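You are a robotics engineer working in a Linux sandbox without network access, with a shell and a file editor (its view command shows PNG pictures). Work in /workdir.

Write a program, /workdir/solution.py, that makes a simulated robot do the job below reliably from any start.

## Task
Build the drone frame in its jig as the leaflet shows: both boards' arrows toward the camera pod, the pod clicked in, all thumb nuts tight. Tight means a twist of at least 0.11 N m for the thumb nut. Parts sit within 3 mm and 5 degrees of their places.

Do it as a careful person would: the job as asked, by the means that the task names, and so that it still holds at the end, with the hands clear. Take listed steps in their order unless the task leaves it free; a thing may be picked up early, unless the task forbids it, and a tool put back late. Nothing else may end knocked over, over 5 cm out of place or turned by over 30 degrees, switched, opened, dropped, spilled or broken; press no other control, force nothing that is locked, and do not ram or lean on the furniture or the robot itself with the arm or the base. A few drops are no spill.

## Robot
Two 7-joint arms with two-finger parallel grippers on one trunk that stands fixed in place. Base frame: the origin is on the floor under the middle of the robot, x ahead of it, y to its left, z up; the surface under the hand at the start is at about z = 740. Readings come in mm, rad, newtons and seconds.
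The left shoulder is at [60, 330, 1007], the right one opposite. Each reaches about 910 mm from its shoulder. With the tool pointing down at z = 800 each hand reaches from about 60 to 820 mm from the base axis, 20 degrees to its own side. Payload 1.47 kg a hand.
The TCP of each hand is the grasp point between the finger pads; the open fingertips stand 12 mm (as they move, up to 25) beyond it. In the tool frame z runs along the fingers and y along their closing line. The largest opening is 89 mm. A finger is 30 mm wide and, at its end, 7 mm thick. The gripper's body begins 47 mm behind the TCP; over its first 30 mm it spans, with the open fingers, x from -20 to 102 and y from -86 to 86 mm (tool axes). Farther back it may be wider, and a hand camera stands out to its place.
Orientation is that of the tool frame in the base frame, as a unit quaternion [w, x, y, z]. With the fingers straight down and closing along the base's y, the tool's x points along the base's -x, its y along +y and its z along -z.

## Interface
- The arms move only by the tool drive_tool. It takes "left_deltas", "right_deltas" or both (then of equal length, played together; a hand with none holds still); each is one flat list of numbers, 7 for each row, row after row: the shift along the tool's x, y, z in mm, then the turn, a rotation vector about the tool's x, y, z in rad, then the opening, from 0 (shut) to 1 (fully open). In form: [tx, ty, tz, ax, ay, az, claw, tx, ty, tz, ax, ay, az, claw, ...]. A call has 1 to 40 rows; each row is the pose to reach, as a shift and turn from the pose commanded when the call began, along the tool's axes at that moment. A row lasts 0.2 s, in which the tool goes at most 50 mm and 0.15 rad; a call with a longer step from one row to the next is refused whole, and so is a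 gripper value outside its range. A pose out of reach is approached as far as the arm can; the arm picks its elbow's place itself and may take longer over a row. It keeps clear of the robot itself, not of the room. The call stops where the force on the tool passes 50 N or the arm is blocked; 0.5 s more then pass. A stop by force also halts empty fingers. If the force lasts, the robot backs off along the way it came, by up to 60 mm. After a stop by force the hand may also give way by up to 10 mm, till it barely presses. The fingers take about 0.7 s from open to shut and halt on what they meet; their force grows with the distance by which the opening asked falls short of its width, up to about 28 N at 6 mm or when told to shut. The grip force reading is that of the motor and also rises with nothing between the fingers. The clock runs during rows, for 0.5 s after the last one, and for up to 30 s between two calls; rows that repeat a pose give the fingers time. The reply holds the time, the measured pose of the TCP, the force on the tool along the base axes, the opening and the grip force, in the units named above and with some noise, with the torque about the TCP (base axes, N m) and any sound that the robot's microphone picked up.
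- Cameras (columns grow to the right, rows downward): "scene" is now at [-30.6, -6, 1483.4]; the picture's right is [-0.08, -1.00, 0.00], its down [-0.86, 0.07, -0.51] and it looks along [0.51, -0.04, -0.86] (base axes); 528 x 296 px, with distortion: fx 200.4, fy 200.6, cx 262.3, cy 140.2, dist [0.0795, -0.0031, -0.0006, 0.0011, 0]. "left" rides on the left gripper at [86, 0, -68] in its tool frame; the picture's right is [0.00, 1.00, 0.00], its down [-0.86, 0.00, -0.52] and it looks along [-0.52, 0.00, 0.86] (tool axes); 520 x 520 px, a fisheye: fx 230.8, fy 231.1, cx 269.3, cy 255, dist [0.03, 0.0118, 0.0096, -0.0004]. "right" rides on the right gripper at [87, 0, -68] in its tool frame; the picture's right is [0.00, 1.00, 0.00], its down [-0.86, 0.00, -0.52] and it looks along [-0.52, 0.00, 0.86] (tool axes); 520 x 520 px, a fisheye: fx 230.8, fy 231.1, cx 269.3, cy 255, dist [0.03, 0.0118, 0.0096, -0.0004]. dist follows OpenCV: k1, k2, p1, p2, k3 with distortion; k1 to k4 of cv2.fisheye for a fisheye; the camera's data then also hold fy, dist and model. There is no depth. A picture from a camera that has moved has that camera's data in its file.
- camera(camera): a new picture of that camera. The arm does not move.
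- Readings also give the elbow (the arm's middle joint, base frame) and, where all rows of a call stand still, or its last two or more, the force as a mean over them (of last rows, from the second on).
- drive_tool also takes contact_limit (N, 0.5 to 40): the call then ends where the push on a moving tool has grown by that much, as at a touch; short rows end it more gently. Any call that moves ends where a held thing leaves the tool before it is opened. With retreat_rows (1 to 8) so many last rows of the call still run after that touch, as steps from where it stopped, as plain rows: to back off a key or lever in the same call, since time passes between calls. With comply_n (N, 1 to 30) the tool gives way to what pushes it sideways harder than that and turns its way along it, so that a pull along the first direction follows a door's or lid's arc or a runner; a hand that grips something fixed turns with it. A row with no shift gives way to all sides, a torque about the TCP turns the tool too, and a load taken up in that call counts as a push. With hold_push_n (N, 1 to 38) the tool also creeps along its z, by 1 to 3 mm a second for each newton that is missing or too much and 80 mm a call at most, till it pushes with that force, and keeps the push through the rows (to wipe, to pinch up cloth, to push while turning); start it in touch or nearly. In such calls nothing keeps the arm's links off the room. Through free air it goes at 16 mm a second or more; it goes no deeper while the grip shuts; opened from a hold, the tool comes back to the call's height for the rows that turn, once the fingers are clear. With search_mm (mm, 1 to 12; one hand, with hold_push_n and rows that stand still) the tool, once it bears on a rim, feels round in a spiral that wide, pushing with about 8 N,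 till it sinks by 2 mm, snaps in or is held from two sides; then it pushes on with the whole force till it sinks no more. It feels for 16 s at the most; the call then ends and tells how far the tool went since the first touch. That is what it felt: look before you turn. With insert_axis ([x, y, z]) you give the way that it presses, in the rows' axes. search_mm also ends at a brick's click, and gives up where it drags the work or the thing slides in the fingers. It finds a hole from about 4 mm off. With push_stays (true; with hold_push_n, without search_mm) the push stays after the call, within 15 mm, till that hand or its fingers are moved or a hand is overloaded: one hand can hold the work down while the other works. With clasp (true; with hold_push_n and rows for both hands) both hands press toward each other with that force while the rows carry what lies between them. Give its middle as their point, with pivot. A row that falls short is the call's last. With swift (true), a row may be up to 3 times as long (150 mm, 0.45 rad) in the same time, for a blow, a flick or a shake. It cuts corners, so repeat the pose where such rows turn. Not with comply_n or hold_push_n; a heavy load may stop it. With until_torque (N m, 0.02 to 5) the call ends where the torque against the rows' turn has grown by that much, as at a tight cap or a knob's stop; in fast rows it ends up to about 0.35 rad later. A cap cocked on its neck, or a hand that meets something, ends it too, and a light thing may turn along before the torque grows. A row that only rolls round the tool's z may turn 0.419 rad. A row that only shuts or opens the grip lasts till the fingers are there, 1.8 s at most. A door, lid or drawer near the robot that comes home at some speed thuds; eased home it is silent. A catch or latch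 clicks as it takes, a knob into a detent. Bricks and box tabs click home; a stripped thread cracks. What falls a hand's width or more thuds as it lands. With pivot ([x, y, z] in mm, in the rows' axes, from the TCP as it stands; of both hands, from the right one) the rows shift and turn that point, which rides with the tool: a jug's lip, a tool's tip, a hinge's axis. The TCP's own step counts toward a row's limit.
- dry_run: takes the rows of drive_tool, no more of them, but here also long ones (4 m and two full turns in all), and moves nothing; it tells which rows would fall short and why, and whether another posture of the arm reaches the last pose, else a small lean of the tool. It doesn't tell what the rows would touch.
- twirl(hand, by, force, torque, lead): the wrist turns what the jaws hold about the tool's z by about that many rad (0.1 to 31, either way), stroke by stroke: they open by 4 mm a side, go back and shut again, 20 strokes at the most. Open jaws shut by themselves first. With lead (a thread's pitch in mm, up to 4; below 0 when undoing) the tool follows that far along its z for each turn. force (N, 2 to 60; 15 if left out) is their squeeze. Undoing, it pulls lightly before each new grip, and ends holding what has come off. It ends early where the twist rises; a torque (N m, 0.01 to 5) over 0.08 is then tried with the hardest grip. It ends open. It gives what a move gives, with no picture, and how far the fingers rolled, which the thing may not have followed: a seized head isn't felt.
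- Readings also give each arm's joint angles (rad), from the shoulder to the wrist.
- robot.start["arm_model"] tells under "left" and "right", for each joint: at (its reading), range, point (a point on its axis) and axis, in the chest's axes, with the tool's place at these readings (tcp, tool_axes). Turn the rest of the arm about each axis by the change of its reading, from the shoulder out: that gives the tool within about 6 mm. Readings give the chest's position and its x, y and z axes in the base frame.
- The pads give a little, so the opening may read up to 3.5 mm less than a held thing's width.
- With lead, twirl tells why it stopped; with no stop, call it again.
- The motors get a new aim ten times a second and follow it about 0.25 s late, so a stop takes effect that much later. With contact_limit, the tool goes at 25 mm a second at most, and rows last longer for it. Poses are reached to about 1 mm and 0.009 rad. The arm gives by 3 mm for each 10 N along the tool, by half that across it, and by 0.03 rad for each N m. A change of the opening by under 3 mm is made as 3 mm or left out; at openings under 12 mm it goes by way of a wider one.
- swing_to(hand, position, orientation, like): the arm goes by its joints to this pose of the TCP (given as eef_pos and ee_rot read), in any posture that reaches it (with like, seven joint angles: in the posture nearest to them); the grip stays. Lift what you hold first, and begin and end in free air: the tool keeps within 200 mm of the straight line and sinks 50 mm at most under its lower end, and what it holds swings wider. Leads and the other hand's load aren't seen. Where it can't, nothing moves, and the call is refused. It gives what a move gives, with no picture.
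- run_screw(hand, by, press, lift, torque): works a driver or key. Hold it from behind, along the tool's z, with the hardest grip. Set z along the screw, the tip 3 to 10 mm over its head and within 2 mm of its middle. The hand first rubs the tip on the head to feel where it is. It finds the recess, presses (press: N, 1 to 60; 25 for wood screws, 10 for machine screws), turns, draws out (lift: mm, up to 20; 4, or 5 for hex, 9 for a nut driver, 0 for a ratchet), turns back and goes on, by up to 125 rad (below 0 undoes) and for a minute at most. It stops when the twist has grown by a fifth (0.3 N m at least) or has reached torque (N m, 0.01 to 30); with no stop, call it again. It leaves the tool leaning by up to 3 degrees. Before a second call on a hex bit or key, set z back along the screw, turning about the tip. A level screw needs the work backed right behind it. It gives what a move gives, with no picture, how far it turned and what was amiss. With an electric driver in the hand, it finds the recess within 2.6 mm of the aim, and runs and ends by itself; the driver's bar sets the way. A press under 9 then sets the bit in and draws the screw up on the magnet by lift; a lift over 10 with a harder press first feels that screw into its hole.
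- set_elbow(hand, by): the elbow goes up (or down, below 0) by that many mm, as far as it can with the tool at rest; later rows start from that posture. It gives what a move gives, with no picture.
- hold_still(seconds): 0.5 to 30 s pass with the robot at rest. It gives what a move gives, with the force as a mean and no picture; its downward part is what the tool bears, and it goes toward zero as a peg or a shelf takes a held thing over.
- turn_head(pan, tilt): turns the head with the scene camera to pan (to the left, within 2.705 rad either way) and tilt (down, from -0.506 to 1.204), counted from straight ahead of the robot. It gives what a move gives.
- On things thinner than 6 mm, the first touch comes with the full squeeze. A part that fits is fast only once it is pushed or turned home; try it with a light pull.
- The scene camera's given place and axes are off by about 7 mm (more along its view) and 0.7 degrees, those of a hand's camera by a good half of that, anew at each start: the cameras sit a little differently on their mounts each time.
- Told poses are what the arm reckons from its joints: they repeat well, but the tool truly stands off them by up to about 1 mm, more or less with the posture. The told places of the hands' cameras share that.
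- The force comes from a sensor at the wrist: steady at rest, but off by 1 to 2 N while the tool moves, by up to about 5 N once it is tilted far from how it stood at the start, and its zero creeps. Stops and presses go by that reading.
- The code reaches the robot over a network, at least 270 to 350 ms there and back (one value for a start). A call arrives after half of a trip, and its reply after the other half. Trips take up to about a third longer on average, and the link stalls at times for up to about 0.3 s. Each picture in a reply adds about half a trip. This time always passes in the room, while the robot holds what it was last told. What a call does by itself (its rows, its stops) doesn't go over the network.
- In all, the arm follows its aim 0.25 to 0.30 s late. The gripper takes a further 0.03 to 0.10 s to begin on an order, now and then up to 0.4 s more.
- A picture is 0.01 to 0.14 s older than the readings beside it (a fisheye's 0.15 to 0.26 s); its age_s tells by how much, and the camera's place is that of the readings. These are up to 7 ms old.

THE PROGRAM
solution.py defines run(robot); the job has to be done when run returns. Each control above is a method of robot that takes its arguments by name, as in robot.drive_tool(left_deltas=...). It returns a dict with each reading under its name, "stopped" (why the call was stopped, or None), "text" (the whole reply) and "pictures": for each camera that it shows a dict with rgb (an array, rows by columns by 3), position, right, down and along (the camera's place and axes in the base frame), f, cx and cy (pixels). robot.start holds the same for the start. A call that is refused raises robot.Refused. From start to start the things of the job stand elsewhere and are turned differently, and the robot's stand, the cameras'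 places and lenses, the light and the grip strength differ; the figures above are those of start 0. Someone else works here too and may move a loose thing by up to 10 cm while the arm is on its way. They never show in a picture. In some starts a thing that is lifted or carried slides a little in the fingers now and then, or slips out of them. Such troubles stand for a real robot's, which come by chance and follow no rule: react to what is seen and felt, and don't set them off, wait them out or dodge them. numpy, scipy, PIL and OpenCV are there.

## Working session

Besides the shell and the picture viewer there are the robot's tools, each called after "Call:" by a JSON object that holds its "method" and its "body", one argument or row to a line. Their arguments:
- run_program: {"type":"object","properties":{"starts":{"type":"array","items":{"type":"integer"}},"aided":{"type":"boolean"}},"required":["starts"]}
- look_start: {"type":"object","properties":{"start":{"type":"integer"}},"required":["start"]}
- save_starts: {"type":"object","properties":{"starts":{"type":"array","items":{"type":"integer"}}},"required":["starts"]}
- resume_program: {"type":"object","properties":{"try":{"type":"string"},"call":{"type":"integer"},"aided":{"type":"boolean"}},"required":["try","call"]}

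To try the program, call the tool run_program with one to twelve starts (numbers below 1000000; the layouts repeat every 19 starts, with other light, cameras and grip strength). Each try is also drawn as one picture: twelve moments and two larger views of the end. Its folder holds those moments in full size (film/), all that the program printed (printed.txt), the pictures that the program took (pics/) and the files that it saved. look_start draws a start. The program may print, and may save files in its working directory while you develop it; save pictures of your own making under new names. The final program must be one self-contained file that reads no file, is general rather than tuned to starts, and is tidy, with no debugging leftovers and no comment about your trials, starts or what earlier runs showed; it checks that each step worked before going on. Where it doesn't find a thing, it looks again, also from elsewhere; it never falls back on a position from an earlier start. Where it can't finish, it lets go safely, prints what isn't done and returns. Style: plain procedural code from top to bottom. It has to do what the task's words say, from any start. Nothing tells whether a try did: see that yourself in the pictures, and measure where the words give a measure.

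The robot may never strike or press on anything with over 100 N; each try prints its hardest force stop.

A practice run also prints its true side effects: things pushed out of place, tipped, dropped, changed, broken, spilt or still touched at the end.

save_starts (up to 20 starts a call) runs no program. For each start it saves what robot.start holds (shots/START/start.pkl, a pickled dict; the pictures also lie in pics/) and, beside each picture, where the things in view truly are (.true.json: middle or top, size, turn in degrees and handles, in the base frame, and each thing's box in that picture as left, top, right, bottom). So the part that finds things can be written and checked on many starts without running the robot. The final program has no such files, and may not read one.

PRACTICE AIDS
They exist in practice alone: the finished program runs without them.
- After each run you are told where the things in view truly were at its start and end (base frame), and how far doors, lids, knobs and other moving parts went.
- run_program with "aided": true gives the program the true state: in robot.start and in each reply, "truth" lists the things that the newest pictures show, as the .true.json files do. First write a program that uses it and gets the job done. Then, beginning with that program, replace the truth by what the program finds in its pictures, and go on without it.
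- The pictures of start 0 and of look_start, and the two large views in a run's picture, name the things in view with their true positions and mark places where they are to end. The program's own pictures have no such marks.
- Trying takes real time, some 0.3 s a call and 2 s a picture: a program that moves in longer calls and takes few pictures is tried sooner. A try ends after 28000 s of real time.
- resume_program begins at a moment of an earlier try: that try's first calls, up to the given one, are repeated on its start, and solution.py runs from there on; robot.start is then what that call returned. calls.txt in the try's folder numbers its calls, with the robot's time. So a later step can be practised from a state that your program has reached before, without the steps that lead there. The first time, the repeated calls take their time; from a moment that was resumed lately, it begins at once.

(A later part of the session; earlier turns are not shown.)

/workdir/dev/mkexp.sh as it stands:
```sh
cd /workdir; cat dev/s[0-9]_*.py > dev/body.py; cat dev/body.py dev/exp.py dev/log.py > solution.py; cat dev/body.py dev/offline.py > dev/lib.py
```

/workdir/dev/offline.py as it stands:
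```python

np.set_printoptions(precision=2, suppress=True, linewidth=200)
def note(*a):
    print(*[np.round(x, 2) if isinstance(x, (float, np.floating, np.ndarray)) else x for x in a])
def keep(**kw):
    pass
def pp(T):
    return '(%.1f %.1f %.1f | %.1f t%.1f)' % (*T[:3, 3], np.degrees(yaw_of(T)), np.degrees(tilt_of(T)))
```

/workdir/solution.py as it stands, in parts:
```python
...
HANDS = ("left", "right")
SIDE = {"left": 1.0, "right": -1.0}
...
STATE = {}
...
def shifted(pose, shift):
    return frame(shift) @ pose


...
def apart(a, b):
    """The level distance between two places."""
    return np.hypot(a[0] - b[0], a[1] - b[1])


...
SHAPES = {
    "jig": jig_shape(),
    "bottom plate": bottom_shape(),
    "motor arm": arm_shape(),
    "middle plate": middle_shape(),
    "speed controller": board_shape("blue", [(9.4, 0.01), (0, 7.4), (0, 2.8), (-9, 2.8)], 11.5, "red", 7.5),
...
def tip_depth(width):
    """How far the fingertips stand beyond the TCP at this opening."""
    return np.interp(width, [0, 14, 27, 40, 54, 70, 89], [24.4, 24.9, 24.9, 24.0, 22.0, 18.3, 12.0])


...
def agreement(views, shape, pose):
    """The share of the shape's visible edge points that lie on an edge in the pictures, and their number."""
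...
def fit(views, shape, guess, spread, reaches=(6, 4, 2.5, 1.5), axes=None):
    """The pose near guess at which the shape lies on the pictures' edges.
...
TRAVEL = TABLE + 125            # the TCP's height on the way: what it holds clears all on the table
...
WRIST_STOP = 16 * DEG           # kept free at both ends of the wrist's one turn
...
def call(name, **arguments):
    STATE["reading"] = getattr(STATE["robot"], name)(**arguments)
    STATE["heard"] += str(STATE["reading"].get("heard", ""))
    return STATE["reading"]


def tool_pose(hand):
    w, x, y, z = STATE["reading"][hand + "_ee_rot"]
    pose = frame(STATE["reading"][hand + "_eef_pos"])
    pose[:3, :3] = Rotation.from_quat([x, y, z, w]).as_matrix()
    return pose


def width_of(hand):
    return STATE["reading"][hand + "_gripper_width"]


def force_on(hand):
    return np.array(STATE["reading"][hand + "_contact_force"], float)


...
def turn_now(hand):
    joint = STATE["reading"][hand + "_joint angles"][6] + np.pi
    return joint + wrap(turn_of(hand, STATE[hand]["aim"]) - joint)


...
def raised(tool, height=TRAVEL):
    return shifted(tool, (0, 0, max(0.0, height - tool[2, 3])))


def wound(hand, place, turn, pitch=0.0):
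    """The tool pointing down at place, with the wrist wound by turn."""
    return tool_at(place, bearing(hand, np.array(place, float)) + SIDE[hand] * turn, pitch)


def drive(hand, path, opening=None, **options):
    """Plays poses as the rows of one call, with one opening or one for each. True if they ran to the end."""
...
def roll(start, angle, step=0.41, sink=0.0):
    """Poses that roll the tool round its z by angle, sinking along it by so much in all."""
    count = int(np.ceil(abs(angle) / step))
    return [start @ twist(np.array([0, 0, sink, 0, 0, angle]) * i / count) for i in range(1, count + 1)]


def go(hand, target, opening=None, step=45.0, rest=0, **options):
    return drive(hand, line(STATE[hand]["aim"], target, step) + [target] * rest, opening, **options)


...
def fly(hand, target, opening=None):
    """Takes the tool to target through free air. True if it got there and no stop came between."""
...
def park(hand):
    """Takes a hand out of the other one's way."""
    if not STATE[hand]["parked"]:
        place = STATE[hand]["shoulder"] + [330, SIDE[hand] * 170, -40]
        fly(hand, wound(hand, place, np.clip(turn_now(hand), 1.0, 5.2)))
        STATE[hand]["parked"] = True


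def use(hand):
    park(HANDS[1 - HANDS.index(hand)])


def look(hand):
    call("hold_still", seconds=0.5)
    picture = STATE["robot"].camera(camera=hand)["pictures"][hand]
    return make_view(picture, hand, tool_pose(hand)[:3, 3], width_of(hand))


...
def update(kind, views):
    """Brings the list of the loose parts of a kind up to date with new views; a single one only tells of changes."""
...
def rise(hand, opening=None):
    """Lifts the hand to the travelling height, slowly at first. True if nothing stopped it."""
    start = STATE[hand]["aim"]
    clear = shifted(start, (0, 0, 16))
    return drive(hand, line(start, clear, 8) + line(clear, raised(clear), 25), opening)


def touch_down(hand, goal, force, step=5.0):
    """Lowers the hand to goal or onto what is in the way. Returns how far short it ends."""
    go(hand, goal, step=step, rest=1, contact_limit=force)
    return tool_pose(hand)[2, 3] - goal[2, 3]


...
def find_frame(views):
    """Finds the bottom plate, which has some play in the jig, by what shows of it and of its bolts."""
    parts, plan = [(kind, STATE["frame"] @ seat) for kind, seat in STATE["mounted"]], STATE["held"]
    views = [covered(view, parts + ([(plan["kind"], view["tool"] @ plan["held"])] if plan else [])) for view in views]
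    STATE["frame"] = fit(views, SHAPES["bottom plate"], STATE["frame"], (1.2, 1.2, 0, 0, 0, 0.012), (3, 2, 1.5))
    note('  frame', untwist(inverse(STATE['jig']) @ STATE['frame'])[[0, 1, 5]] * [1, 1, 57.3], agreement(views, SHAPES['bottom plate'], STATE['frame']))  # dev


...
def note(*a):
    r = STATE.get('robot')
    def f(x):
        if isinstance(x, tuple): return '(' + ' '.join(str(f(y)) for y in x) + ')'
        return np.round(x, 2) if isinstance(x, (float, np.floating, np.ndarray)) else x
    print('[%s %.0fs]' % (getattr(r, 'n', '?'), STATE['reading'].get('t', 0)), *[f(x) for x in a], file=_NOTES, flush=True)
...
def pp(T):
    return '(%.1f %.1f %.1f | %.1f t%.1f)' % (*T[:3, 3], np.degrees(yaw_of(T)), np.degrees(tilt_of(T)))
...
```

```bash
cd /workdir/dev && cat > exp.py <<'E'


def mz(hand):
    return -STATE['reading'][hand + '_ft_torque'][2]
def steps(hand, first, m0, top, n=14, size=0.08):
    for k in range(n):
        if abs(turn_now(hand) - first) + size > 5.75: break
        drive(hand, roll(STATE[hand]['aim'], size))
        note('   step', abs(turn_now(hand) - first), round(mz(hand) - m0, 3), force_on(hand), STATE['heard'][-30:])
        if mz(hand) - m0 > top: break
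def tighten(seat, number):
    if number == 3: return
    place = (STATE["frame"] @ seat)[:3, 3]
    hand = min(HANDS, key=lambda hand: apart(STATE[hand]["shoulder"], place))
    use(hand)
    first = np.pi + SIDE[hand] * (np.pi - WRIST_STOP - 0.03)
    fly(hand, wound(hand, (*place[:2], TRAVEL), first), 24)
    view = look(hand); find_frame([view])
    target = STATE['frame'] @ seat
    pose = fit([view], SHAPES['thumb nut'], target, (0.6, 0.6, 1, 0, 0, 0))
    note('nut', number, hand, pose[:3, 3] - target[:3, 3], agreement([view], SHAPES['thumb nut'], pose))
    tool = wound(hand, (*(pose[:2, 3] + target[:2, 3]) / 2, STATE['frame'][2, 3] + 45.5 + tip_depth(16)), first)
    fly(hand, shifted(tool, (0, 0, 14)))
    note('short', touch_down(hand, tool, 6))
    total = 0
    if number == 2:
        for k in range(3):
            r = call('twirl', hand=hand, by=31, lead=0.7, torque=0.16)
            note('twirl', r['stopped'], r['text'][-400:].replace('\n', ' '), pp(tool_pose(hand)))
            if r['stopped'] or 'twist' in r['text']: break
        STATE[hand].update(aim=tool_pose(hand), samples=1)
        go(hand, STATE[hand]['aim'], 24); rise(hand); fly(hand, raised(tool)); fly(hand, shifted(tool, (0, 0, 14))); touch_down(hand, shifted(tool, (0, 0, -1.5)), 6)
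        go(hand, STATE[hand]['aim'], 0.0); steps(hand, first, mz(hand), 0.3, 12, 0.03)
        go(hand, STATE[hand]['aim'], 24); rise(hand)
        return
    for stroke in range(9):
        go(hand, tool, 0.0); m0 = mz(hand); f0 = force_on(hand)
        if stroke < 4 or number == 1:
            ok = drive(hand, roll(tool, 5.6, sink=0.62 + (stroke == 0)), until_torque=0.06)
            note('stroke', stroke, ok, 'w', width_of(hand), round(m0, 3), round(mz(hand), 3), f0, force_on(hand), STATE['reading']['stopped'], STATE['heard'][-30:])
        else:
            ok = drive(hand, roll(tool, 5.6, 0.2, sink=0.62), until_torque=0.04)
            note('slow', stroke, ok, 'w', width_of(hand), round(m0, 3), round(mz(hand), 3), f0, force_on(hand), STATE['reading']['stopped'], STATE['heard'][-30:])
        turned_by = abs(turn_now(hand) - first); total += turned_by
        note('  turned', turned_by, total)
        if not ok:
            steps(hand, first, m0, 0.3 if number == 0 else 0.6, 14 if number == 0 else 20)
            if mz(hand) - m0 > 0.1:
                go(hand, STATE[hand]['aim'], 24); rise(hand); break
        go(hand, STATE[hand]['aim'], 24)
        back = roll(STATE[hand]['aim'], -abs(turn_now(hand) - first))
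        drive(hand, back[:-1] + [tool])
    rise(hand)
    if number == 1:
        for hand in HANDS: park(hand)
E
sh mkexp.sh; python3 -c "import ast;ast.parse(open('/workdir/solution.py').read())"
```

```text
(no output)
```

Call:
{"method": "run_program", "body": {
  "starts": [41,42,44,49]
}}

```text
start 41: the program crashed; ended at 376 s after 200 calls; force stops 0; side effects: none; picture: runs/020_start41/film.png
truly, at the start (base frame, mm): motor arm middle [506.0, 319.0, 772.0], turned -1.0 degrees; motor arm middle [505.0, 261.0, 772.0], turned -1.0 degrees; motor arm middle [503.0, 203.0, 772.0], turned -1.0 degrees; motor arm middle [647.0, 145.0, 759.0], turned 108.0 degrees; middle plate middle [361.0, 166.0, 755.0], turned -91.0 degrees; top plate middle [364.0, 283.0, 756.0], turned -91.0 degrees; speed controller middle [368.0, -260.0, 757.0], turned -90.0 degrees; flight controller middle [368.0, -342.0, 757.0], turned -90.0 degrees; spacer middle [664.0, -197.0, 754.0], turned -86.0 degrees; spacer middle [659.0, -282.0, 754.0], turned 151.0 degrees; spacer middle [607.0, -324.0, 754.0], turned -164.0 degrees; spacer middle [639.0, -248.0, 754.0], turned 74.0 degrees; thumb nut middle [476.0, -233.0, 751.0], turned -32.0 degrees; thumb nut middle [420.0, -273.0, 751.0], turned -166.0 degrees; thumb nut middle [294.0, -341.0, 745.0], turned 88.0 degrees; thumb nut middle [444.0, -339.0, 751.0], turned 123.0 degrees
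truly, at the end (base frame, mm): motor arm middle [538.0, 9.0, 772.0], turned 46.0 degrees; motor arm middle [540.0, -107.0, 772.0], turned -44.0 degrees; motor arm middle [422.0, 8.0, 772.0], turned 135.0 degrees; motor arm middle [424.0, -109.0, 772.0], turned -133.0 degrees; middle plate middle [480.0, -49.0, 760.0], turned -178.0 degrees; top plate middle [364.0, 283.0, 756.0], turned -91.0 degrees; speed controller middle [480.0, -50.0, 766.0], turned -88.0 degrees; flight controller middle [368.0, -342.0, 757.0], turned -90.0 degrees; spacer middle [664.0, -197.0, 754.0], turned -86.0 degrees; spacer middle [659.0, -282.0, 754.0], turned 151.0 degrees; spacer middle [607.0, -324.0, 754.0], turned -164.0 degrees; spacer middle [639.0, -248.0, 754.0], turned 74.0 degrees; thumb nut middle [476.0, -233.0, 751.0], turned -32.0 degrees; thumb nut middle [420.0, -273.0, 751.0], turned -166.0 degrees; thumb nut middle [294.0, -341.0, 745.0], turned 88.0 degrees; thumb nut middle [444.0, -339.0, 751.0], turned 123.0 degrees
real 658 s, began 10:09:25
Traceback (most recent call last):
  File "solution.py", line 1574, in run
    _run(_Logged(robot))
    ~~~~^^^^^^^^^^^^^^^^
  File "solution.py", line 1469, in run
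    build()
    ~~~~~^^
  File "solution.py", line 1457, in build
    mount_one(kind, attempt)
    ~~~~~~~~~^^^^^^^^^^^^^^^
  File "solution.py", line 1419, in mount_one
    plan = approach(plan, part, seat, attempt)
  File "solution.py", line 1235, in approach
    update(other, [view])
    ~~~~~~^^^^^^^^^^^^^^^
  File "solution.py", line 993, in update
    fresh = sightings(kind, views) if missing(kind) else []
            ~~~~~~~~~^^^^^^^^^^^^^
  File "solution.py", line 982, in sightings
    parts.append(levelled(kind, pose, views))
                 ~~~~~~~~^^^^^^^^^^^^^^^^^^^
  File "solution.py", line 968, in levelled
    return fit(best_views(views, axes[:3, 3], KIT[kind]["size"]), SHAPES[kind], guess, doubt, (2.5, 1.5))
  File "solution.py", line 491, in fit
    step = robust_solve(residuals, step, spread, 0.5 * reach)
  File "solution.py", line 459, in robust_solve
    now = residuals(values)
  File "solution.py", line 489, in residuals
    return np.concatenate([weighted_misfit(view, found, pose) for view, found in zip(views, edges)])
           ~~~~~~~~~~~~~~^^^^^^^^^^^^^^^^^^^^^^^^^^^^^^^^^^^^^^^^^^^^^^^^^^^^^^^^^^^^^^^^^^^^^^^^^^^
ValueError: need at least one array to concatenate

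start 42: the program ran to its end; ended at 1432 s after 735 calls; force stops 0; side effects: none; picture: runs/020_start42/film.png
truly, at the start (base frame, mm): motor arm middle [645.0, 370.0, 771.0], turned -2.0 degrees; motor arm middle [678.0, 246.0, 759.0], turned 87.0 degrees; motor arm middle [574.0, 308.0, 772.0], turned 6.0 degrees; motor arm middle [559.0, 198.0, 772.0], turned 0.0 degrees; middle plate middle [418.0, 215.0, 755.0], turned -90.0 degrees; top plate middle [418.0, 332.0, 756.0], turned -90.0 degrees; speed controller middle [418.0, -210.0, 757.0], turned -90.0 degrees; flight controller middle [418.0, -292.0, 757.0], turned -90.0 degrees; spacer middle [574.0, -207.0, 759.0], turned 163.0 degrees; spacer middle [653.0, -206.0, 754.0], turned -90.0 degrees; spacer middle [740.0, -163.0, 754.0], turned 1.0 degrees; spacer middle [660.0, -291.0, 754.0], turned -143.0 degrees; thumb nut middle [403.0, -150.0, 745.0], turned -66.0 degrees; thumb nut middle [461.0, -174.0, 751.0], turned 106.0 degrees; thumb nut middle [462.0, -383.0, 745.0], turned 2.0 degrees; thumb nut middle [349.0, -140.0, 745.0], turned 17.0 degrees
truly, at the end (base frame, mm): motor arm middle [589.0, 57.0, 772.0], turned 44.0 degrees; motor arm middle [471.0, 57.0, 772.0], turned 137.0 degrees; motor arm middle [472.0, -58.0, 772.0], turned -135.0 degrees; motor arm middle [587.0, -60.0, 772.0], turned -47.0 degrees; middle plate middle [530.0, -1.0, 760.0], turned 89.0 degrees; top plate middle [529.0, -19.0, 793.0], turned -91.0 degrees; speed controller middle [529.0, -1.0, 766.0], turned -91.0 degrees; flight controller middle [529.0, -1.0, 774.0], turned -91.0 degrees; spacer middle [563.0, 32.0, 776.0], turned -65.0 degrees; spacer middle [497.0, 33.0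, 776.0], turned -23.0 degrees; spacer middle [497.0, -33.0, 776.0], turned -128.0 degrees; thumb nut middle [497.0, 33.0, 798.0], turned -112.0 degrees; thumb nut middle [563.0, 32.0, 802.0], turned 111.0 degrees; thumb nut middle [496.0, -33.0, 798.0], turned -49.0 degrees; thumb nut middle [562.0, -34.0, 798.0], turned -28.0 degrees; camera pod middle [531.0, 74.0, 774.0], turned -91.0 degrees
real 4102 s, began 10:09:25

start 44: the program ran to its end; ended at 1352 s after 702 calls; force stops 0; side effects: none; picture: runs/020_start44/film.png
truly, at the start (base frame, mm): motor arm middle [556.0, 417.0, 772.0], turned -1.0 degrees; motor arm middle [690.0, 368.0, 759.0], turned 104.0 degrees; motor arm middle [555.0, 301.0, 772.0], turned -1.0 degrees; motor arm middle [591.0, 228.0, 772.0], turned 20.0 degrees; middle plate middle [413.0, 262.0, 755.0], turned -91.0 degrees; top plate middle [414.0, 379.0, 756.0], turned -91.0 degrees; speed controller middle [446.0, -291.0, 757.0], turned 0.0 degrees; flight controller middle [528.0, -291.0, 757.0], turned 0.0 degrees; spacer middle [669.0, -121.0, 754.0], turned 5.0 degrees; spacer middle [642.0, -215.0, 754.0], turned -122.0 degrees; spacer middle [416.0, -87.0, 759.0], turned 68.0 degrees; spacer middle [734.0, -152.0, 754.0], turned 61.0 degrees; thumb nut middle [464.0, -232.0, 751.0], turned -154.0 degrees; thumb nut middle [460.0, -107.0, 751.0], turned -22.0 degrees; thumb nut middle [342.0, -276.0, 745.0], turned 140.0 degrees; thumb nut middle [531.0, -102.0, 751.0], turned -28.0 degrees
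truly, at the end (base frame, mm): motor arm middle [588.0, -9.0, 772.0], turned -45.0 degrees; motor arm middle [471.0, 106.0, 772.0], turned 137.0 degrees; motor arm middle [474.0, -10.0, 772.0], turned -132.0 degrees; motor arm middle [587.0, 108.0, 772.0], turned 47.0 degrees; middle plate middle [531.0, 49.0, 760.0], turned 90.0 degrees; top plate middle [530.0, 30.0, 793.0], turned -90.0 degrees; speed controller middle [530.0, 49.0, 766.0], turned -90.0 degrees; flight controller middle [530.0, 49.0, 774.0], turned -90.0 degrees; spacer middle [563.0, 81.0, 776.0], turned 113.0 degrees; spacer middle [497.0, 82.0, 776.0], turned 131.0 degrees; spacer middle [497.0, 16.0, 776.0], turned 44.0 degrees; thumb nut middle [563.0, 16.0, 798.0], turned -142.0 degrees; thumb nut middle [497.0, 16.0, 798.0], turned -105.0 degrees; thumb nut middle [563.0, 82.0, 802.0], turned 122.0 degrees; thumb nut middle [497.0, 82.0, 798.0], turned -42.0 degrees; camera pod middle [531.0, 123.0, 774.0], turned -90.0 degrees
real 3996 s, began 10:09:25

start 49: the program ran to its end; ended at 761 s after 427 calls; force stops 0; side effects: none; picture: runs/020_start49/film.png
truly, at the start (base frame, mm): motor arm middle [724.0, 382.0, 762.0], turned -94.0 degrees; motor arm middle [730.0, 148.0, 759.0], turned -104.0 degrees; motor arm middle [609.0, 256.0, 772.0], turned 0.0 degrees; motor arm middle [609.0, 198.0, 772.0], turned 0.0 degrees; middle plate middle [468.0, 215.0, 755.0], turned -90.0 degrees; top plate middle [468.0, 332.0, 756.0], turned -90.0 degrees; speed controller middle [474.0, -228.0, 757.0], turned -88.0 degrees; flight controller middle [477.0, -310.0, 757.0], turned -88.0 degrees; spacer middle [774.0, -120.0, 754.0], turned 129.0 degrees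; spacer middle [737.0, -227.0, 754.0], turned 43.0 degrees; spacer middle [695.0, -142.0, 754.0], turned 136.0 degrees; spacer middle [643.0, -255.0, 759.0], turned -85.0 degrees; thumb nut middle [560.0, -285.0, 751.0], turned 23.0 degrees; thumb nut middle [400.0, -213.0, 745.0], turned 130.0 degrees; thumb nut middle [548.0, -332.0, 751.0], turned 128.0 degrees; thumb nut middle [613.0, -204.0, 751.0], turned 85.0 degrees
truly, at the end (base frame, mm): motor arm middle [639.0, 59.0, 772.0], turned 45.0 degrees; motor arm middle [522.0, 59.0, 772.0], turned 136.0 degrees; motor arm middle [639.0, -58.0, 772.0], turned -45.0 degrees; motor arm middle [523.0, -57.0, 772.0], turned -135.0 degrees; middle plate middle [581.0, 1.0, 760.0], turned -90.0 degrees; top plate middle [580.0, -18.0, 793.0], turned -90.0 degrees; speed controller middle [581.0, 1.0, 766.0], turned -90.0 degrees; spacer middle [614.0, -32.0, 776.0], turned -157.0 degrees; spacer middle [548.0, -33.0, 776.0], turned 56.0 degrees; spacer middle [548.0, 34.0, 776.0], turned 17.0 degrees; spacer middle [614.0, 34.0, 776.0], turned 29.0 degrees; thumb nut middle [548.0, 34.0, 802.0], turned -67.0 degrees; thumb nut middle [400.0, -213.0, 745.0], turned 130.0 degrees; thumb nut middle [548.0, -332.0, 751.0], turned 128.0 degrees; thumb nut middle [613.0, -204.0, 751.0], turned 85.0 degrees; camera pod middle [581.0, 75.0, 774.0], turned -89.0 degrees
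Not done: a thumb nut could not be put on
real 1171 s, began 10:09:25
```

```bash
cd /workdir; n=$(grep -n "\] nut 0" runs/020_start42/notes.txt | cut -d: -f1); tail -n +$n runs/020_start42/notes.txt | cut -c1-420; echo; n=$(grep -n "\] nut 0" runs/020_start44/notes.txt | cut -d: -f1); tail -n +$n runs/020_start44/notes.txt | cut -c1-160 | grep -v "stroke [0-3] True"
```

```text
[525 938s] nut 0 left [ 0.46 -0.41  1.8 ] (1.0 54)
[527 942s] short 0.0
[529 947s] stroke 0 True w 14.9 0.01 -0.01 [-0.4 -1.5 -0.1] [-1.8 -0.2  2. ] None snap
[529 947s]   turned 5.6 5.6
[533 959s] stroke 1 True w 14.9 -0.0 -0.01 [ 0.3 -0.7 -0.1] [-1.6 -1.5  0.3] None snap
[533 959s]   turned 5.6 11.2
[537 970s] stroke 2 True w 14.9 0.01 -0.01 [ 0.3 -1.   0.2] [-1.  -0.4  0. ] None snap
[537 970s]   turned 5.6 16.8
[541 980s] stroke 3 True w 14.9 -0.0 0.01 [-0.9 -0.8  0.5] [-0.4 -0.7  0. ] None snap
[541 980s]   turned 5.6 22.4
[545 997s] slow 4 True w 14.9 0.01 0.01 [ 0.1 -0.8  0.1] [-0.2 -0.5  0. ] None snap
[545 997s]   turned 5.6 28.0
[549 1012s] slow 5 True w 14.9 0.01 -0.0 [-0.3 -1.1  0. ] [-0.3 -0.9  0.2] None snap
[549 1012s]   turned 5.6 33.6
[553 1026s] slow 6 False w 14.9 0.01 -0.04 [-0.4 -1.4  0.2] [ 0.4 -0.7  0.1] stopped in row 21 (left hand): the torque grew by the amount asked; the commanded pose is now the measured one snap
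[553 1026s]   turned 4.03 37.63
[554 1027s]    step 4.11 -0.03 [ 0.1 -1.2  0. ] snap
[555 1028s]    step 4.19 -0.05 [ 0.  -1.   0.1] snap
[556 1030s]    step 4.27 -0.07 [ 0.4 -1.1  0.1] snap
[557 1031s]    step 4.35 -0.05 [ 0.4 -1.   0. ] snap
[558 1032s]    step 4.43 -0.09 [ 0.9 -0.2  0. ] snap
[559 1033s]    step 4.51 -0.07 [ 0.3 -0.8  0.1] snap
[560 1034s]    step 4.59 -0.1 [ 0.1 -1.   0.1] snap
[561 1035s]    step 4.67 -0.11 [ 0.3 -0.8  0. ] snap
[562 1036s]    step 4.75 -0.09 [ 0.2 -0.9  0. ] snap
[563 1038s]    step 4.83 -0.14 [ 0.  -0.9 -0.1] snap
[564 1039s]    step 4.91 -0.15 [ 0.  -1.  -0.1] snap
[565 1040s]    step 4.99 -0.18 [-0.7 -1.1  0. ] snap
[566 1041s]    step 5.07 -0.17 [-0.4 -0.9 -0.2] snap
[567 1042s]    step 5.15 -0.17 [-0.1 -0.7 -0.2] snap
[571 1050s] slow 7 False w 15.5 0.01 0.11 [-0.8 -1.6 -0.1] [-0.5 -1.2 -0.3] stopped in row 2 (left hand): the torque grew by the amount asked; the commanded pose is now the measured one snap
[571 1050s]   turned 0.02 37.64
[572 1051s]    step 0.1 -0.08 [ 0.2 -0.3 -0.1] snap
[573 1052s]    step 0.18 -0.03 [ 0.6 -0.2 -0.2] snap
[574 1053s]    step 0.26 -0.02 [-0.1 -1.2  0. ] snap
[575 1054s]    step 0.34 -0.05 [ 0.1 -0.7 -0.1] snap
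[576 1056s]    step 0.42 -0.19 [-0.1 -0.6 -0.2] snap
[577 1057s]    step 0.5 -0.18 [-0.8 -1.2 -0.1] snap
[578 1058s]    step 0.58 -0.21 [-0.1 -0.6 -0.1] snap
[579 1059s]    step 0.66 -0.25 [ 0.2 -1.   0. ] snap
[580 1060s]    step 0.74 -0.2 [ 0.1 -0.5 -0.1] snap
[581 1061s]    step 0.82 -0.17 [ 0.2 -0.2 -0.2] snap
[582 1062s]    step 0.9 -0.17 [-2.3 -0.9  0.3] snap
[583 1064s]    step 0.98 -0.12 [-2.8 -0.7  0.8] snap
[584 1065s]    step 1.06 -0.12 [-2.9 -0.3  0.6] snap
[585 1066s]    step 1.14 -0.08 [-3.1 -0.2  1.3] snap
[589 1071s] slow 8 False w 15.2 0.01 -0.03 [-0.6 -1.6 -0.1] [ 0.4 -0.7 -0.3] stopped in row 2 (left hand): the torque grew by the amount asked; the commanded pose is now the measured one snap
[589 1071s]   turned 0.0 37.65
[590 1072s]    step 0.08 -0.16 [-0.3 -1.3  0. ] snap
[591 1073s]    step 0.16 -0.15 [ 0.6 -0.6 -0.1] snap
[592 1074s]    step 0.24 -0.12 [ 0.2 -1.  -0.1] snap
[593 1076s]    step 0.32 -0.11 [-0.1 -1.  -0.4] snap
[594 1077s]    step 0.4 -0.04 [-0.1 -0.7  0. ] snap
[595 1078s]    step 0.48 -0.01 [-0.4 -0.9  0. ] snap
[596 1079s]    step 0.56 0.01 [-0.2 -1.  -0.2] snap
[597 1080s]    step 0.64 -0.1 [-2.2 -0.7  0.5] snap
[598 1081s]    step 0.72 -0.26 [-2.8 -0.5  1.4] snap
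[599 1082s]    step 0.8 -0.21 [-2.  -2.3  0.1] snap
[600 1084s]    step 0.88 -0.16 [-2.7 -0.6  0.5] snap
[601 1085s]    step 0.96 -0.18 [-3.1 -0.5  0.4] snap
[602 1086s]    step 1.04 -0.14 [-3.3 -0.1  0.5] snap
[603 1087s]    step 1.12 -0.09 [-2.8 -0.7  0.8] snap
[611 1105s]   frame [ 0.58 -0.94  0.31] (1.0 4)
[611 1105s] nut 2 right [-1.11  0.6  -1.43] (1.0 54)
[613 1109s] short 0.3
[614 1171s] twirl None 2] right_mean force: [-1.11, 0.38, 0.25] right_ft_torque: [-0.03, -0.19, -0.01] right_gripper_width: 24.4 right_grip_force: 0.0 right_joint angles: [0.871, 0.578, -0.398, 1.73, 0.284, 0.881, 2.403] right_elbow: [205.0, -190.2, 1226.0] chest position: [-0.0, 0.1, 1007.1] chest axes: [[1.0, 0.0, 0.0], [0.0, 1.0, 0.0], [0.0, 0.0, 1.0]] head pan, tilt: [-0.007, 0.937] fingers rolled: 21.118 strokes
[615 1245s] twirl the twist at the wrist rose to the torque asked for 0.05, -0.19, 0.0] right_gripper_width: 24.1 right_grip_force: 0.0 right_joint angles: [0.478, 0.534, 0.066, 1.751, -0.051, 0.845, 0.564] right_elbow: [231.0, -238.0, 1233.0] chest position: [-0.0, 0.1, 1007.1] chest axes: [[1.0, 0.0, 0.0], [0.0, 1.0, 0.0], [0.0, 0.0, 1.0]] head pan, tilt: [-0.007, 0.937] fingers rolled: 16.458 strokes: 8 stopped: t
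[622 1257s]    step 0.03 -0.04 [-1.3  0.5  0.3] snap
[623 1258s]    step 0.06 -0.03 [-0.4  0.7  0.5] snap
[624 1259s]    step 0.09 -0.02 [-1.   0.4  0.8] snap
[625 1260s]    step 0.12 0.01 [-0.8 -0.2  0.7] snap
[626 1261s]    step 0.15 0.02 [-1.2  0.5  0.1] snap
[627 1262s]    step 0.18 -0.04 [-1.1 -0.6  0.3] snap
[628 1263s]    step 0.21 -0.09 [-0.9  0.1  1. ] snap
[629 1264s]    step 0.24 -0.13 [-1.   0.4  0.5] snap
[630 1266s]    step 0.27 -0.16 [-0.5  0.   0.1] snap
[631 1267s]    step 0.3 -0.16 [-0.4 -0.3  0.4] snap
[632 1268s]    step 0.33 -0.17 [-1.   0.   0.2] snap
[633 1269s]    step 0.36 -0.18 [-0.7  0.1  0.3] snap
[638 1275s]   frame [0.83 0.59 0.81] (0.75 24)
[638 1275s] nut 1 right [-0.31  0.43  0.27] (1.0 54)
[640 1279s] short 0.0
[642 1284s] stroke 0 True w 15.2 -0.0 -0.01 [-1.   0.4  0.6] [-1.7  0.1  2.4] None snap
[642 1284s]   turned 5.6 5.6
[646 1295s] stroke 1 True w 14.9 0.02 -0.01 [-1.1  0.4  0.3] [-1.1  0.3  0.7] None snap
[646 1295s]   turned 5.6 11.2
[650 1305s] stroke 2 True w 14.9 0.01 -0.01 [-1.   0.7  0.4] [-1.2  0.3  0.3] None snap
[650 1305s]   turned 5.6 16.8
[654 1315s] stroke 3 True w 14.9 0.01 -0.01 [-0.7  0.1  0.5] [-1.5  0.5  0.4] None snap
[654 1315s]   turned 5.6 22.4
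[658 1325s] stroke 4 True w 14.9 0.01 -0.0 [-1.   0.7  0.4] [-1.7  0.1  0.3] None snap
[658 1325s]   turned 5.6 28.0
[662 1335s] stroke 5 True w 14.9 0.01 0.02 [-1.2  0.3  0.5] [-0.2  0.8  0.5] None snap
[662 1335s]   turned 5.6 33.6
[666 1346s] stroke 6 False w 14.5 0.02 0.01 [-0.9  0.5  0.3] [-1.9  0.8  1.1] stopped in row 13 (right hand): the torque grew by the amount asked; the commanded pose is now the measured one snap
[666 1346s]   turned 4.54 38.14
[667 1347s]    step 4.62 -0.06 [-1.1 -0.1  0.5] snap
[668 1348s]    step 4.7 -0.06 [-1.2  0.4  0.4] snap
[669 1349s]    step 4.78 -0.08 [-1.3  0.2  0.6] snap
[670 1350s]    step 4.86 -0.13 [-1.   0.3  0.4] snap
[671 1352s]    step 4.94 -0.12 [-1.2  0.9  0.2] snap
[672 1353s]    step 5.02 -0.17 [-1.1  0.3  0.8] snap
[673 1354s]    step 5.1 -0.12 [-1.7  0.9  0.5] snap
[674 1355s]    step 5.18 -0.19 [-0.8  0.2  0.6] snap
[675 1356s]    step 5.26 -0.19 [-0.9  0.9  0.2] snap
[676 1357s]    step 5.34 -0.22 [-1.2  0.9  0.7] snap
[677 1358s]    step 5.42 -0.24 [-0.7  0.3  0.3] snap
[678 1359s]    step 5.5 -0.22 [-1.4  0.8  0.4] snap
[679 1360s]    step 5.58 -0.18 [-1.   0.2  0.8] snap
[680 1362s]    step 5.66 -0.15 [-1.2  0.3  0.6] snap
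[681 1363s]    step 5.74 -0.12 [-1.4  0.6  0.8] snap
[685 1371s] stroke 7 False w 15.2 0.01 -0.03 [-1.   0.6  1.1] [-1.2  0.4  1.2] stopped in row 2 (right hand): the torque grew by the amount asked; the commanded pose is now the measured one snap
[685 1371s]   turned 0.02 38.16
[686 1372s]    step 0.1 -0.18 [-1.1  0.2  0.6] snap
[687 1373s]    step 0.18 -0.15 [-1.   0.2  1. ] snap
[688 1374s]    step 0.26 -0.12 [-1.1  0.3  0.5] snap
[689 1375s]    step 0.34 -0.09 [-0.9  0.3  0.8] snap
[690 1376s]    step 0.42 -0.04 [-1.1  0.7  0.4] snap
[691 1378s]    step 0.5 -0.02 [-0.8  0.3  0.3] snap
[692 1379s]    step 0.58 0.0 [-0.9  0.3  0.3] snap
[693 1380s]    step 0.66 -0.06 [-1.4  0.3  0.3] snap
[694 1381s]    step 0.74 -0.16 [-0.5  0.4  0.9] snap
[695 1382s]    step 0.82 -0.19 [-1.1  0.1  0.6] snap
[696 1383s]    step 0.9 -0.21 [-0.7  0.4  0.3] snap
[697 1384s]    step 0.98 -0.16 [-1.4  0.3  0.7] snap
[698 1386s]    step 1.06 -0.13 [-1.3  0.5  0.4] snap
[699 1387s]    step 1.14 -0.09 [-0.7  0.2  0.8] snap
[700 1388s]    step 1.22 -0.07 [-1.4  0.2  0.7] snap
[701 1389s]    step 1.3 0.03 [-0.8  1.6  0.8] snap
[702 1390s]    step 1.38 0.02 [-1.3  0.7  0.7] snap
[703 1391s]    step 1.46 -0.08 [-1.4  0.3  1.2] snap
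[704 1392s]    step 1.54 -0.22 [-1.  -0.7  0.6] snap
[705 1393s]    step 1.62 -0.2 [-1.7  1.   0.3] snap
[709 1399s] stroke 8 False w 14.9 -0.03 -0.04 [-0.9  0.6  0.7] [-0.2  1.4  1. ] stopped in row 2 (right hand): the torque grew by the amount asked; the commanded pose is now the measured one snap
[709 1399s]   turned 0.01 38.16
[710 1400s]    step 0.09 -0.17 [-1.   0.8  0.8] snap
[711 1401s]    step 0.17 -0.13 [-0.8  0.6  0.8] snap
[712 1402s]    step 0.25 -0.08 [-1.4  0.5  0.7] snap
[713 1404s]    step 0.33 -0.09 [-0.9  0.5  1. ] snap
[714 1405s]    step 0.41 -0.04 [-1.3  0.4  0.7] snap
[715 1406s]    step 0.49 0.0 [-0.9  0.8  0.8] snap
[716 1407s]    step 0.57 0.03 [-1.2  0.2  0.6] snap
[717 1408s]    step 0.65 0.07 [-0.9  0.9  0.7] snap
[718 1409s]    step 0.73 -0.07 [-1.1  0.7  1.3] snap
[719 1410s]    step 0.81 -0.12 [-1.  -0.3  1. ] snap
[720 1412s]    step 0.89 -0.16 [-1.2  0.5  0.6] snap
[721 1413s]    step 0.97 -0.15 [-1.   0.4  0.8] snap
[722 1414s]    step 1.05 -0.11 [-1.3  0.9  0.8] snap
[723 1415s]    step 1.13 -0.07 [-1.   0.1  0.5] snap
[724 1416s]    step 1.21 -0.03 [-1.2  0.5  0.5] snap
[725 1417s]    step 1.29 -0.01 [-1.3  0.9  0.4] snap
[726 1418s]    step 1.37 0.03 [-1.6  0.5  0.8] snap
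[727 1419s]    step 1.45 0.06 [-1.3  1.   0.7] snap
[728 1420s]    step 1.53 -0.05 [-1.3  0.   0.5] snap
[729 1422s]    step 1.61 -0.13 [-1.4  0.2  0.6] snap

[492 861s] nut 0 left [ 0.4  -0.53  1.69] (1.0 54)
[494 865s] short -0.03
[496 872s]   turned 5.6 5.6
[500 883s]   turned 5.6 11.2
[504 894s]   turned 5.6 16.8
[508 904s]   turned 5.6 22.4
[512 919s] slow 4 True w 14.8 -0.04 -0.01 [-0.6  0.6  1.3] [-0.7 -0.1  1.3] None snap
[512 919s]   turned 5.6 28.0
[516 933s] slow 5 True w 14.8 -0.04 -0.02 [-0.4  0.1  1. ] [ 0.  -1.1  3.4] None snap
[516 933s]   turned 5.6 33.6
[520 947s] slow 6 False w 14.8 -0.02 -0.03 [-0.3  0.3  1. ] [-0.2  0.5  1. ] stopped in row 19 (left hand): the torque grew by the amount asked; the commanded p
[520 947s]   turned 3.51 37.11
[521 948s]    step 3.59 -0.01 [-0.4  0.1  1.2] snap
[522 949s]    step 3.67 -0.03 [-0.3  0.4  1.2] snap
[523 950s]    step 3.75 -0.03 [-0.2  0.7  1.3] snap
[524 951s]    step 3.83 -0.03 [-0.7  0.3  1.3] snap
[525 952s]    step 3.91 -0.06 [-0.1  0.7  0.9] snap
[526 953s]    step 3.99 -0.04 [-0.5  0.5  1. ] snap
[527 954s]    step 4.07 -0.05 [-0.4  0.1  1.5] snap
[528 955s]    step 4.15 -0.08 [-0.1  0.4  1.4] snap
[529 956s]    step 4.23 -0.06 [-0.4  0.9  1.1] snap
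[530 958s]    step 4.31 -0.08 [-0.4  0.6  1.3] snap
[531 958s]    step 4.39 -0.1 [-0.3 -0.1  1.3] snap
[532 960s]    step 4.47 -0.1 [-0.6 -0.1  1.1] snap
[533 961s]    step 4.55 -0.16 [-0.6  0.4  1.2] snap
[534 962s]    step 4.63 -0.15 [-0.6  0.3  1.5] snap
[538 969s] slow 7 False w 14.8 -0.04 -0.01 [-1.  -0.3  1.5] [-1.5  0.7  1.5] stopped in row 2 (left hand): the torque grew by the amount asked; the commanded po
[538 969s]   turned 0.01 37.12
[539 970s]    step 0.09 -0.15 [-1.   1.   1.6] snap
[540 971s]    step 0.17 -0.18 [-1.3  2.6  1.5] snap
[541 972s]    step 0.25 -0.19 [-0.3  1.2  1. ] snap
[542 973s]    step 0.33 -0.2 [-0.4 -0.2  1.1] snap
[543 974s]    step 0.41 -0.2 [-0.4  0.3  0.9] snap
[544 975s]    step 0.49 -0.16 [-0.5  0.7  1.1] snap
[545 976s]    step 0.57 -0.14 [-0.2  0.6  1.2] snap
[546 978s]    step 0.65 -0.14 [-0.2  0.2  1.2] snap
[547 979s]    step 0.73 -0.08 [-0.4  0.2  1.3] snap
[548 980s]    step 0.81 -0.04 [-0.2  0.4  1.5] snap
[549 981s]    step 0.89 -0.03 [-0.5  0.2  1.2] snap
[550 982s]    step 0.97 0.03 [-0.4  0.3  1.4] snap
[551 983s]    step 1.05 -0.05 [-0.7  1.2  2. ] snap
[552 984s]    step 1.13 -0.17 [-1.5  2.4  2.3] snap
[556 990s] slow 8 False w 15.5 -0.02 0.13 [-1.3 -0.1  1.1] [-0.7 -0.5  1.3] stopped in row 2 (left hand): the torque grew by the amount asked; the commanded pos
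[556 990s]   turned 0.03 37.15
[557 991s]    step 0.11 -0.02 [-0.4  0.2  1.3] snap
[558 992s]    step 0.19 0.01 [-0.7  0.2  1.4] snap
[559 993s]    step 0.27 -0.13 [0.2 0.8 1.3] snap
[560 994s]    step 0.35 -0.19 [0.4 0.6 1.3] snap
[561 995s]    step 0.43 -0.21 [-0.8  0.6  1.1] snap
[562 996s]    step 0.51 -0.18 [-0.3  0.6  1.3] snap
[563 997s]    step 0.59 -0.19 [-0.6  0.5  1.2] snap
[564 998s]    step 0.67 -0.13 [-0.4  0.6  1.3] snap
[565 999s]    step 0.75 -0.1 [-0.6  0.5  1. ] snap
[566 1000s]    step 0.83 -0.07 [-0.7  0.5  1.4] snap
[567 1001s]    step 0.91 -0.04 [-0.6  0.7  1. ] snap
[568 1002s]    step 0.99 -0.01 [-1.1  0.7  1.2] snap
[569 1004s]    step 1.07 -0.06 [-3.   0.4  1.6] snap
[570 1004s]    step 1.15 -0.2 [-1.7 -0.1  1.8] snap
[576 1012s]   frame [-0.21 -0.61  0.06] (1.0 27)
[576 1012s] nut 2 left [-1.01 -0.93  0.46] (1.0 54)
[578 1016s] short 0.07
[579 1078s] twirl None 5] right_mean force: [-1.62, -1.31, -0.5] right_ft_torque: [0.23, -0.21, 0.0] right_gripper_width: 24.1 right_grip_force: 0.0 right_joint
[580 1145s] twirl None 0.5] right_mean force: [-1.47, -1.6, -0.65] right_ft_torque: [0.29, -0.23, 0.0] right_gripper_width: 24.1 right_grip_force: 0.0 right_joi
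[581 1165s] twirl the twist at the wrist rose to the torque asked for : [0.3, -0.19, 0.0] right_gripper_width: 24.1 right_grip_force: 0.0 right_joint angles: [0
[588 1176s]    step 0.03 -0.1 [-0.4 -0.1  1.1] snap
[589 1178s]    step 0.06 -0.11 [-0.6 -0.3  1.5] snap
[590 1179s]    step 0.09 -0.1 [-0.4  0.4  1.6] snap
[591 1180s]    step 0.12 -0.09 [-0.4 -0.4  1.1] snap
[592 1181s]    step 0.15 -0.07 [-0.5 -0.3  0.9] snap
[593 1182s]    step 0.18 -0.06 [-0.2 -0.4  1. ] snap
[594 1183s]    step 0.21 -0.06 [-0.2 -0.3  1.2] snap
[595 1184s]    step 0.24 -0.04 [-0.3 -0.2  0.9] snap
[596 1185s]    step 0.27 -0.02 [-0.2  0.   1.1] snap
[597 1186s]    step 0.3 0.0 [-0.1  0.   1.1] snap
[598 1187s]    step 0.33 0.01 [-0.1 -0.1  0.9] snap
[599 1188s]    step 0.36 0.02 [-0.6 -0.3  1.2] snap
[604 1195s]   frame [-0.2   0.01  0.54] (1.0 32)
[604 1195s] nut 1 left [0.3  0.29 0.52] (1.0 54)
[606 1198s] short -0.23
[608 1204s]   turned 5.6 5.6
[612 1215s]   turned 5.6 11.2
[616 1225s]   turned 5.6 16.8
[620 1235s]   turned 5.6 22.4
[624 1246s] stroke 4 True w 14.8 -0.04 -0.03 [-0.5 -0.1  0.8] [-0.8  0.7  0.9] None snap
[624 1246s]   turned 5.6 28.0
[628 1257s] stroke 5 True w 14.8 -0.03 -0.02 [0.2 0.3 1. ] [-0.4  0.6  1.2] None snap
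[628 1257s]   turned 5.6 33.6
[632 1267s] stroke 6 False w 14.8 -0.03 -0.01 [0.3 0.6 1.1] [-0.2  0.4  0.9] stopped in row 12 (left hand): the torque grew by the amount asked; the commanded p
[632 1267s]   turned 4.27 37.87
[633 1268s]    step 4.35 -0.08 [0.2 0.3 0.7] snap
[634 1270s]    step 4.43 -0.09 [-0.2 -0.2  1.3] snap
[635 1270s]    step 4.51 -0.07 [-0.3  0.   1.3] snap
[636 1272s]    step 4.59 -0.08 [-0.1  0.3  0.9] snap
[637 1273s]    step 4.67 -0.1 [-0.1 -0.1  1.2] snap
[638 1274s]    step 4.75 -0.12 [0.2 0.2 1. ] snap
[639 1275s]    step 4.83 -0.15 [-0.6  0.3  0.8] snap
[640 1276s]    step 4.91 -0.19 [-0.1  0.9  1.1] snap
[641 1277s]    step 4.99 -0.17 [-0.7 -0.1  1.2] snap
[642 1278s]    step 5.07 -0.21 [-0.3  0.2  0.8] snap
[643 1279s]    step 5.15 -0.24 [-0.1 -0.1  1.2] snap
[644 1280s]    step 5.23 -0.24 [ 0.1 -0.2  1.2] snap
[645 1281s]    step 5.31 -0.23 [-0.1 -0.1  1.1] snap
[646 1282s]    step 5.39 -0.14 [-0.5  0.3  1. ] snap
[647 1284s]    step 5.47 -0.13 [-0.1 -0.1  1.1] snap
[648 1285s]    step 5.55 -0.12 [-0.6  0.6  1.1] snap
[649 1286s]    step 5.63 -0.06 [-0.1  0.   1. ] snap
[650 1287s]    step 5.71 -0.06 [-0.6  0.1  0.9] snap
[654 1295s] stroke 7 False w 15.5 -0.06 0.04 [-0.2 -0.5  1.2] [0.1 0.1 0.8] stopped in row 2 (left hand): the torque grew by the amount asked; the commanded pos
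[654 1295s]   turned 0.01 37.88
[655 1296s]    step 0.09 -0.05 [0.3 0.5 0.9] snap
[656 1297s]    step 0.17 -0.02 [-0.1 -0.1  0.6] snap
[657 1298s]    step 0.25 0.02 [-0.2 -0.2  0.6] snap
[658 1299s]    step 0.33 0.06 [-0.2  0.3  0.7] snap
[659 1300s]    step 0.41 -0.09 [-0.4 -0.4  0.9] snap
[660 1301s]    step 0.49 -0.16 [-0.3  0.   0.8] snap
[661 1302s]    step 0.57 -0.19 [-0.9 -0.2  0.9] snap
[662 1304s]    step 0.65 -0.15 [-0.5  0.5  1.3] snap
[663 1304s]    step 0.73 -0.1 [ 0.  -0.4  0.8] snap
[664 1306s]    step 0.81 -0.09 [-2.9 -0.1  1.3] snap
[665 1307s]    step 0.89 -0.08 [-2.7 -0.2  1.3] snap
[666 1308s]    step 0.97 -0.02 [-1.4  0.6  1.1] snap
[667 1309s]    step 1.05 -0.01 [-0.6  0.4  0.8] snap
[668 1310s]    step 1.13 0.04 [-0.2  0.4  0.8] snap
[669 1311s]    step 1.21 -0.02 [-0.2  0.   0.9] snap
[670 1312s]    step 1.29 -0.18 [-0.4 -0.4  0.9] snap
[671 1313s]    step 1.37 -0.16 [-0.2  0.6  1. ] snap
[672 1314s]    step 1.45 -0.17 [-2.   1.9  2. ] snap
[673 1315s]    step 1.53 -0.15 [-2.3  1.3  1.2] snap
[674 1316s]    step 1.61 -0.11 [-0.9  0.5  0.9] snap
[678 1322s] stroke 8 False w 15.5 -0.03 0.05 [-1.3 -0.1  1.4] [1.  0.2 1.1] stopped in row 2 (left hand): the torque grew by the amount asked; the commanded pos
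[678 1322s]   turned 0.01 37.89
[679 1323s]    step 0.09 -0.12 [-1.8  0.4  1.6] snap
[680 1324s]    step 0.17 -0.09 [-2.7 -1.1  1.3] snap
[681 1325s]    step 0.25 -0.05 [-2.3 -0.1  1.6] snap
[682 1326s]    step 0.33 0.0 [-1.4 -0.8  0.9] snap
[683 1327s]    step 0.41 0.0 [-1.9 -0.6  1.4] snap
[684 1328s]    step 0.49 -0.16 [-1.4 -0.7  0.9] snap
[685 1330s]    step 0.57 -0.24 [-1.  -0.1  1. ] snap
[686 1331s]    step 0.65 -0.17 [-0.8  0.4  1.2] snap
[687 1332s]    step 0.73 -0.16 [-0.7  0.1  1.3] snap
[688 1333s]    step 0.81 -0.14 [-0.4  0.4  1.2] snap
[689 1334s]    step 0.89 -0.11 [-0.5  0.6  0.7] snap
[690 1335s]    step 0.97 -0.08 [0.  0.8 0.6] snap
[691 1336s]    step 1.05 -0.06 [-0.2  0.3  1. ] snap
[692 1337s]    step 1.13 -0.02 [0.  0.1 1.3] snap
[693 1338s]    step 1.21 0.01 [-0.1  0.1  1. ] snap
[694 1339s]    step 1.29 -0.13 [-0.3  0.   0.8] snap
[695 1340s]    step 1.37 -0.24 [-0.6  0.3  1.4] snap
[696 1342s]    step 1.45 -0.23 [-2.2  1.2  1.8] snap
[697 1342s]    step 1.53 -0.17 [-2.9  1.4  2. ] snap
[698 1344s]    step 1.61 -0.15 [-2.5  1.8  1.6] snap
```

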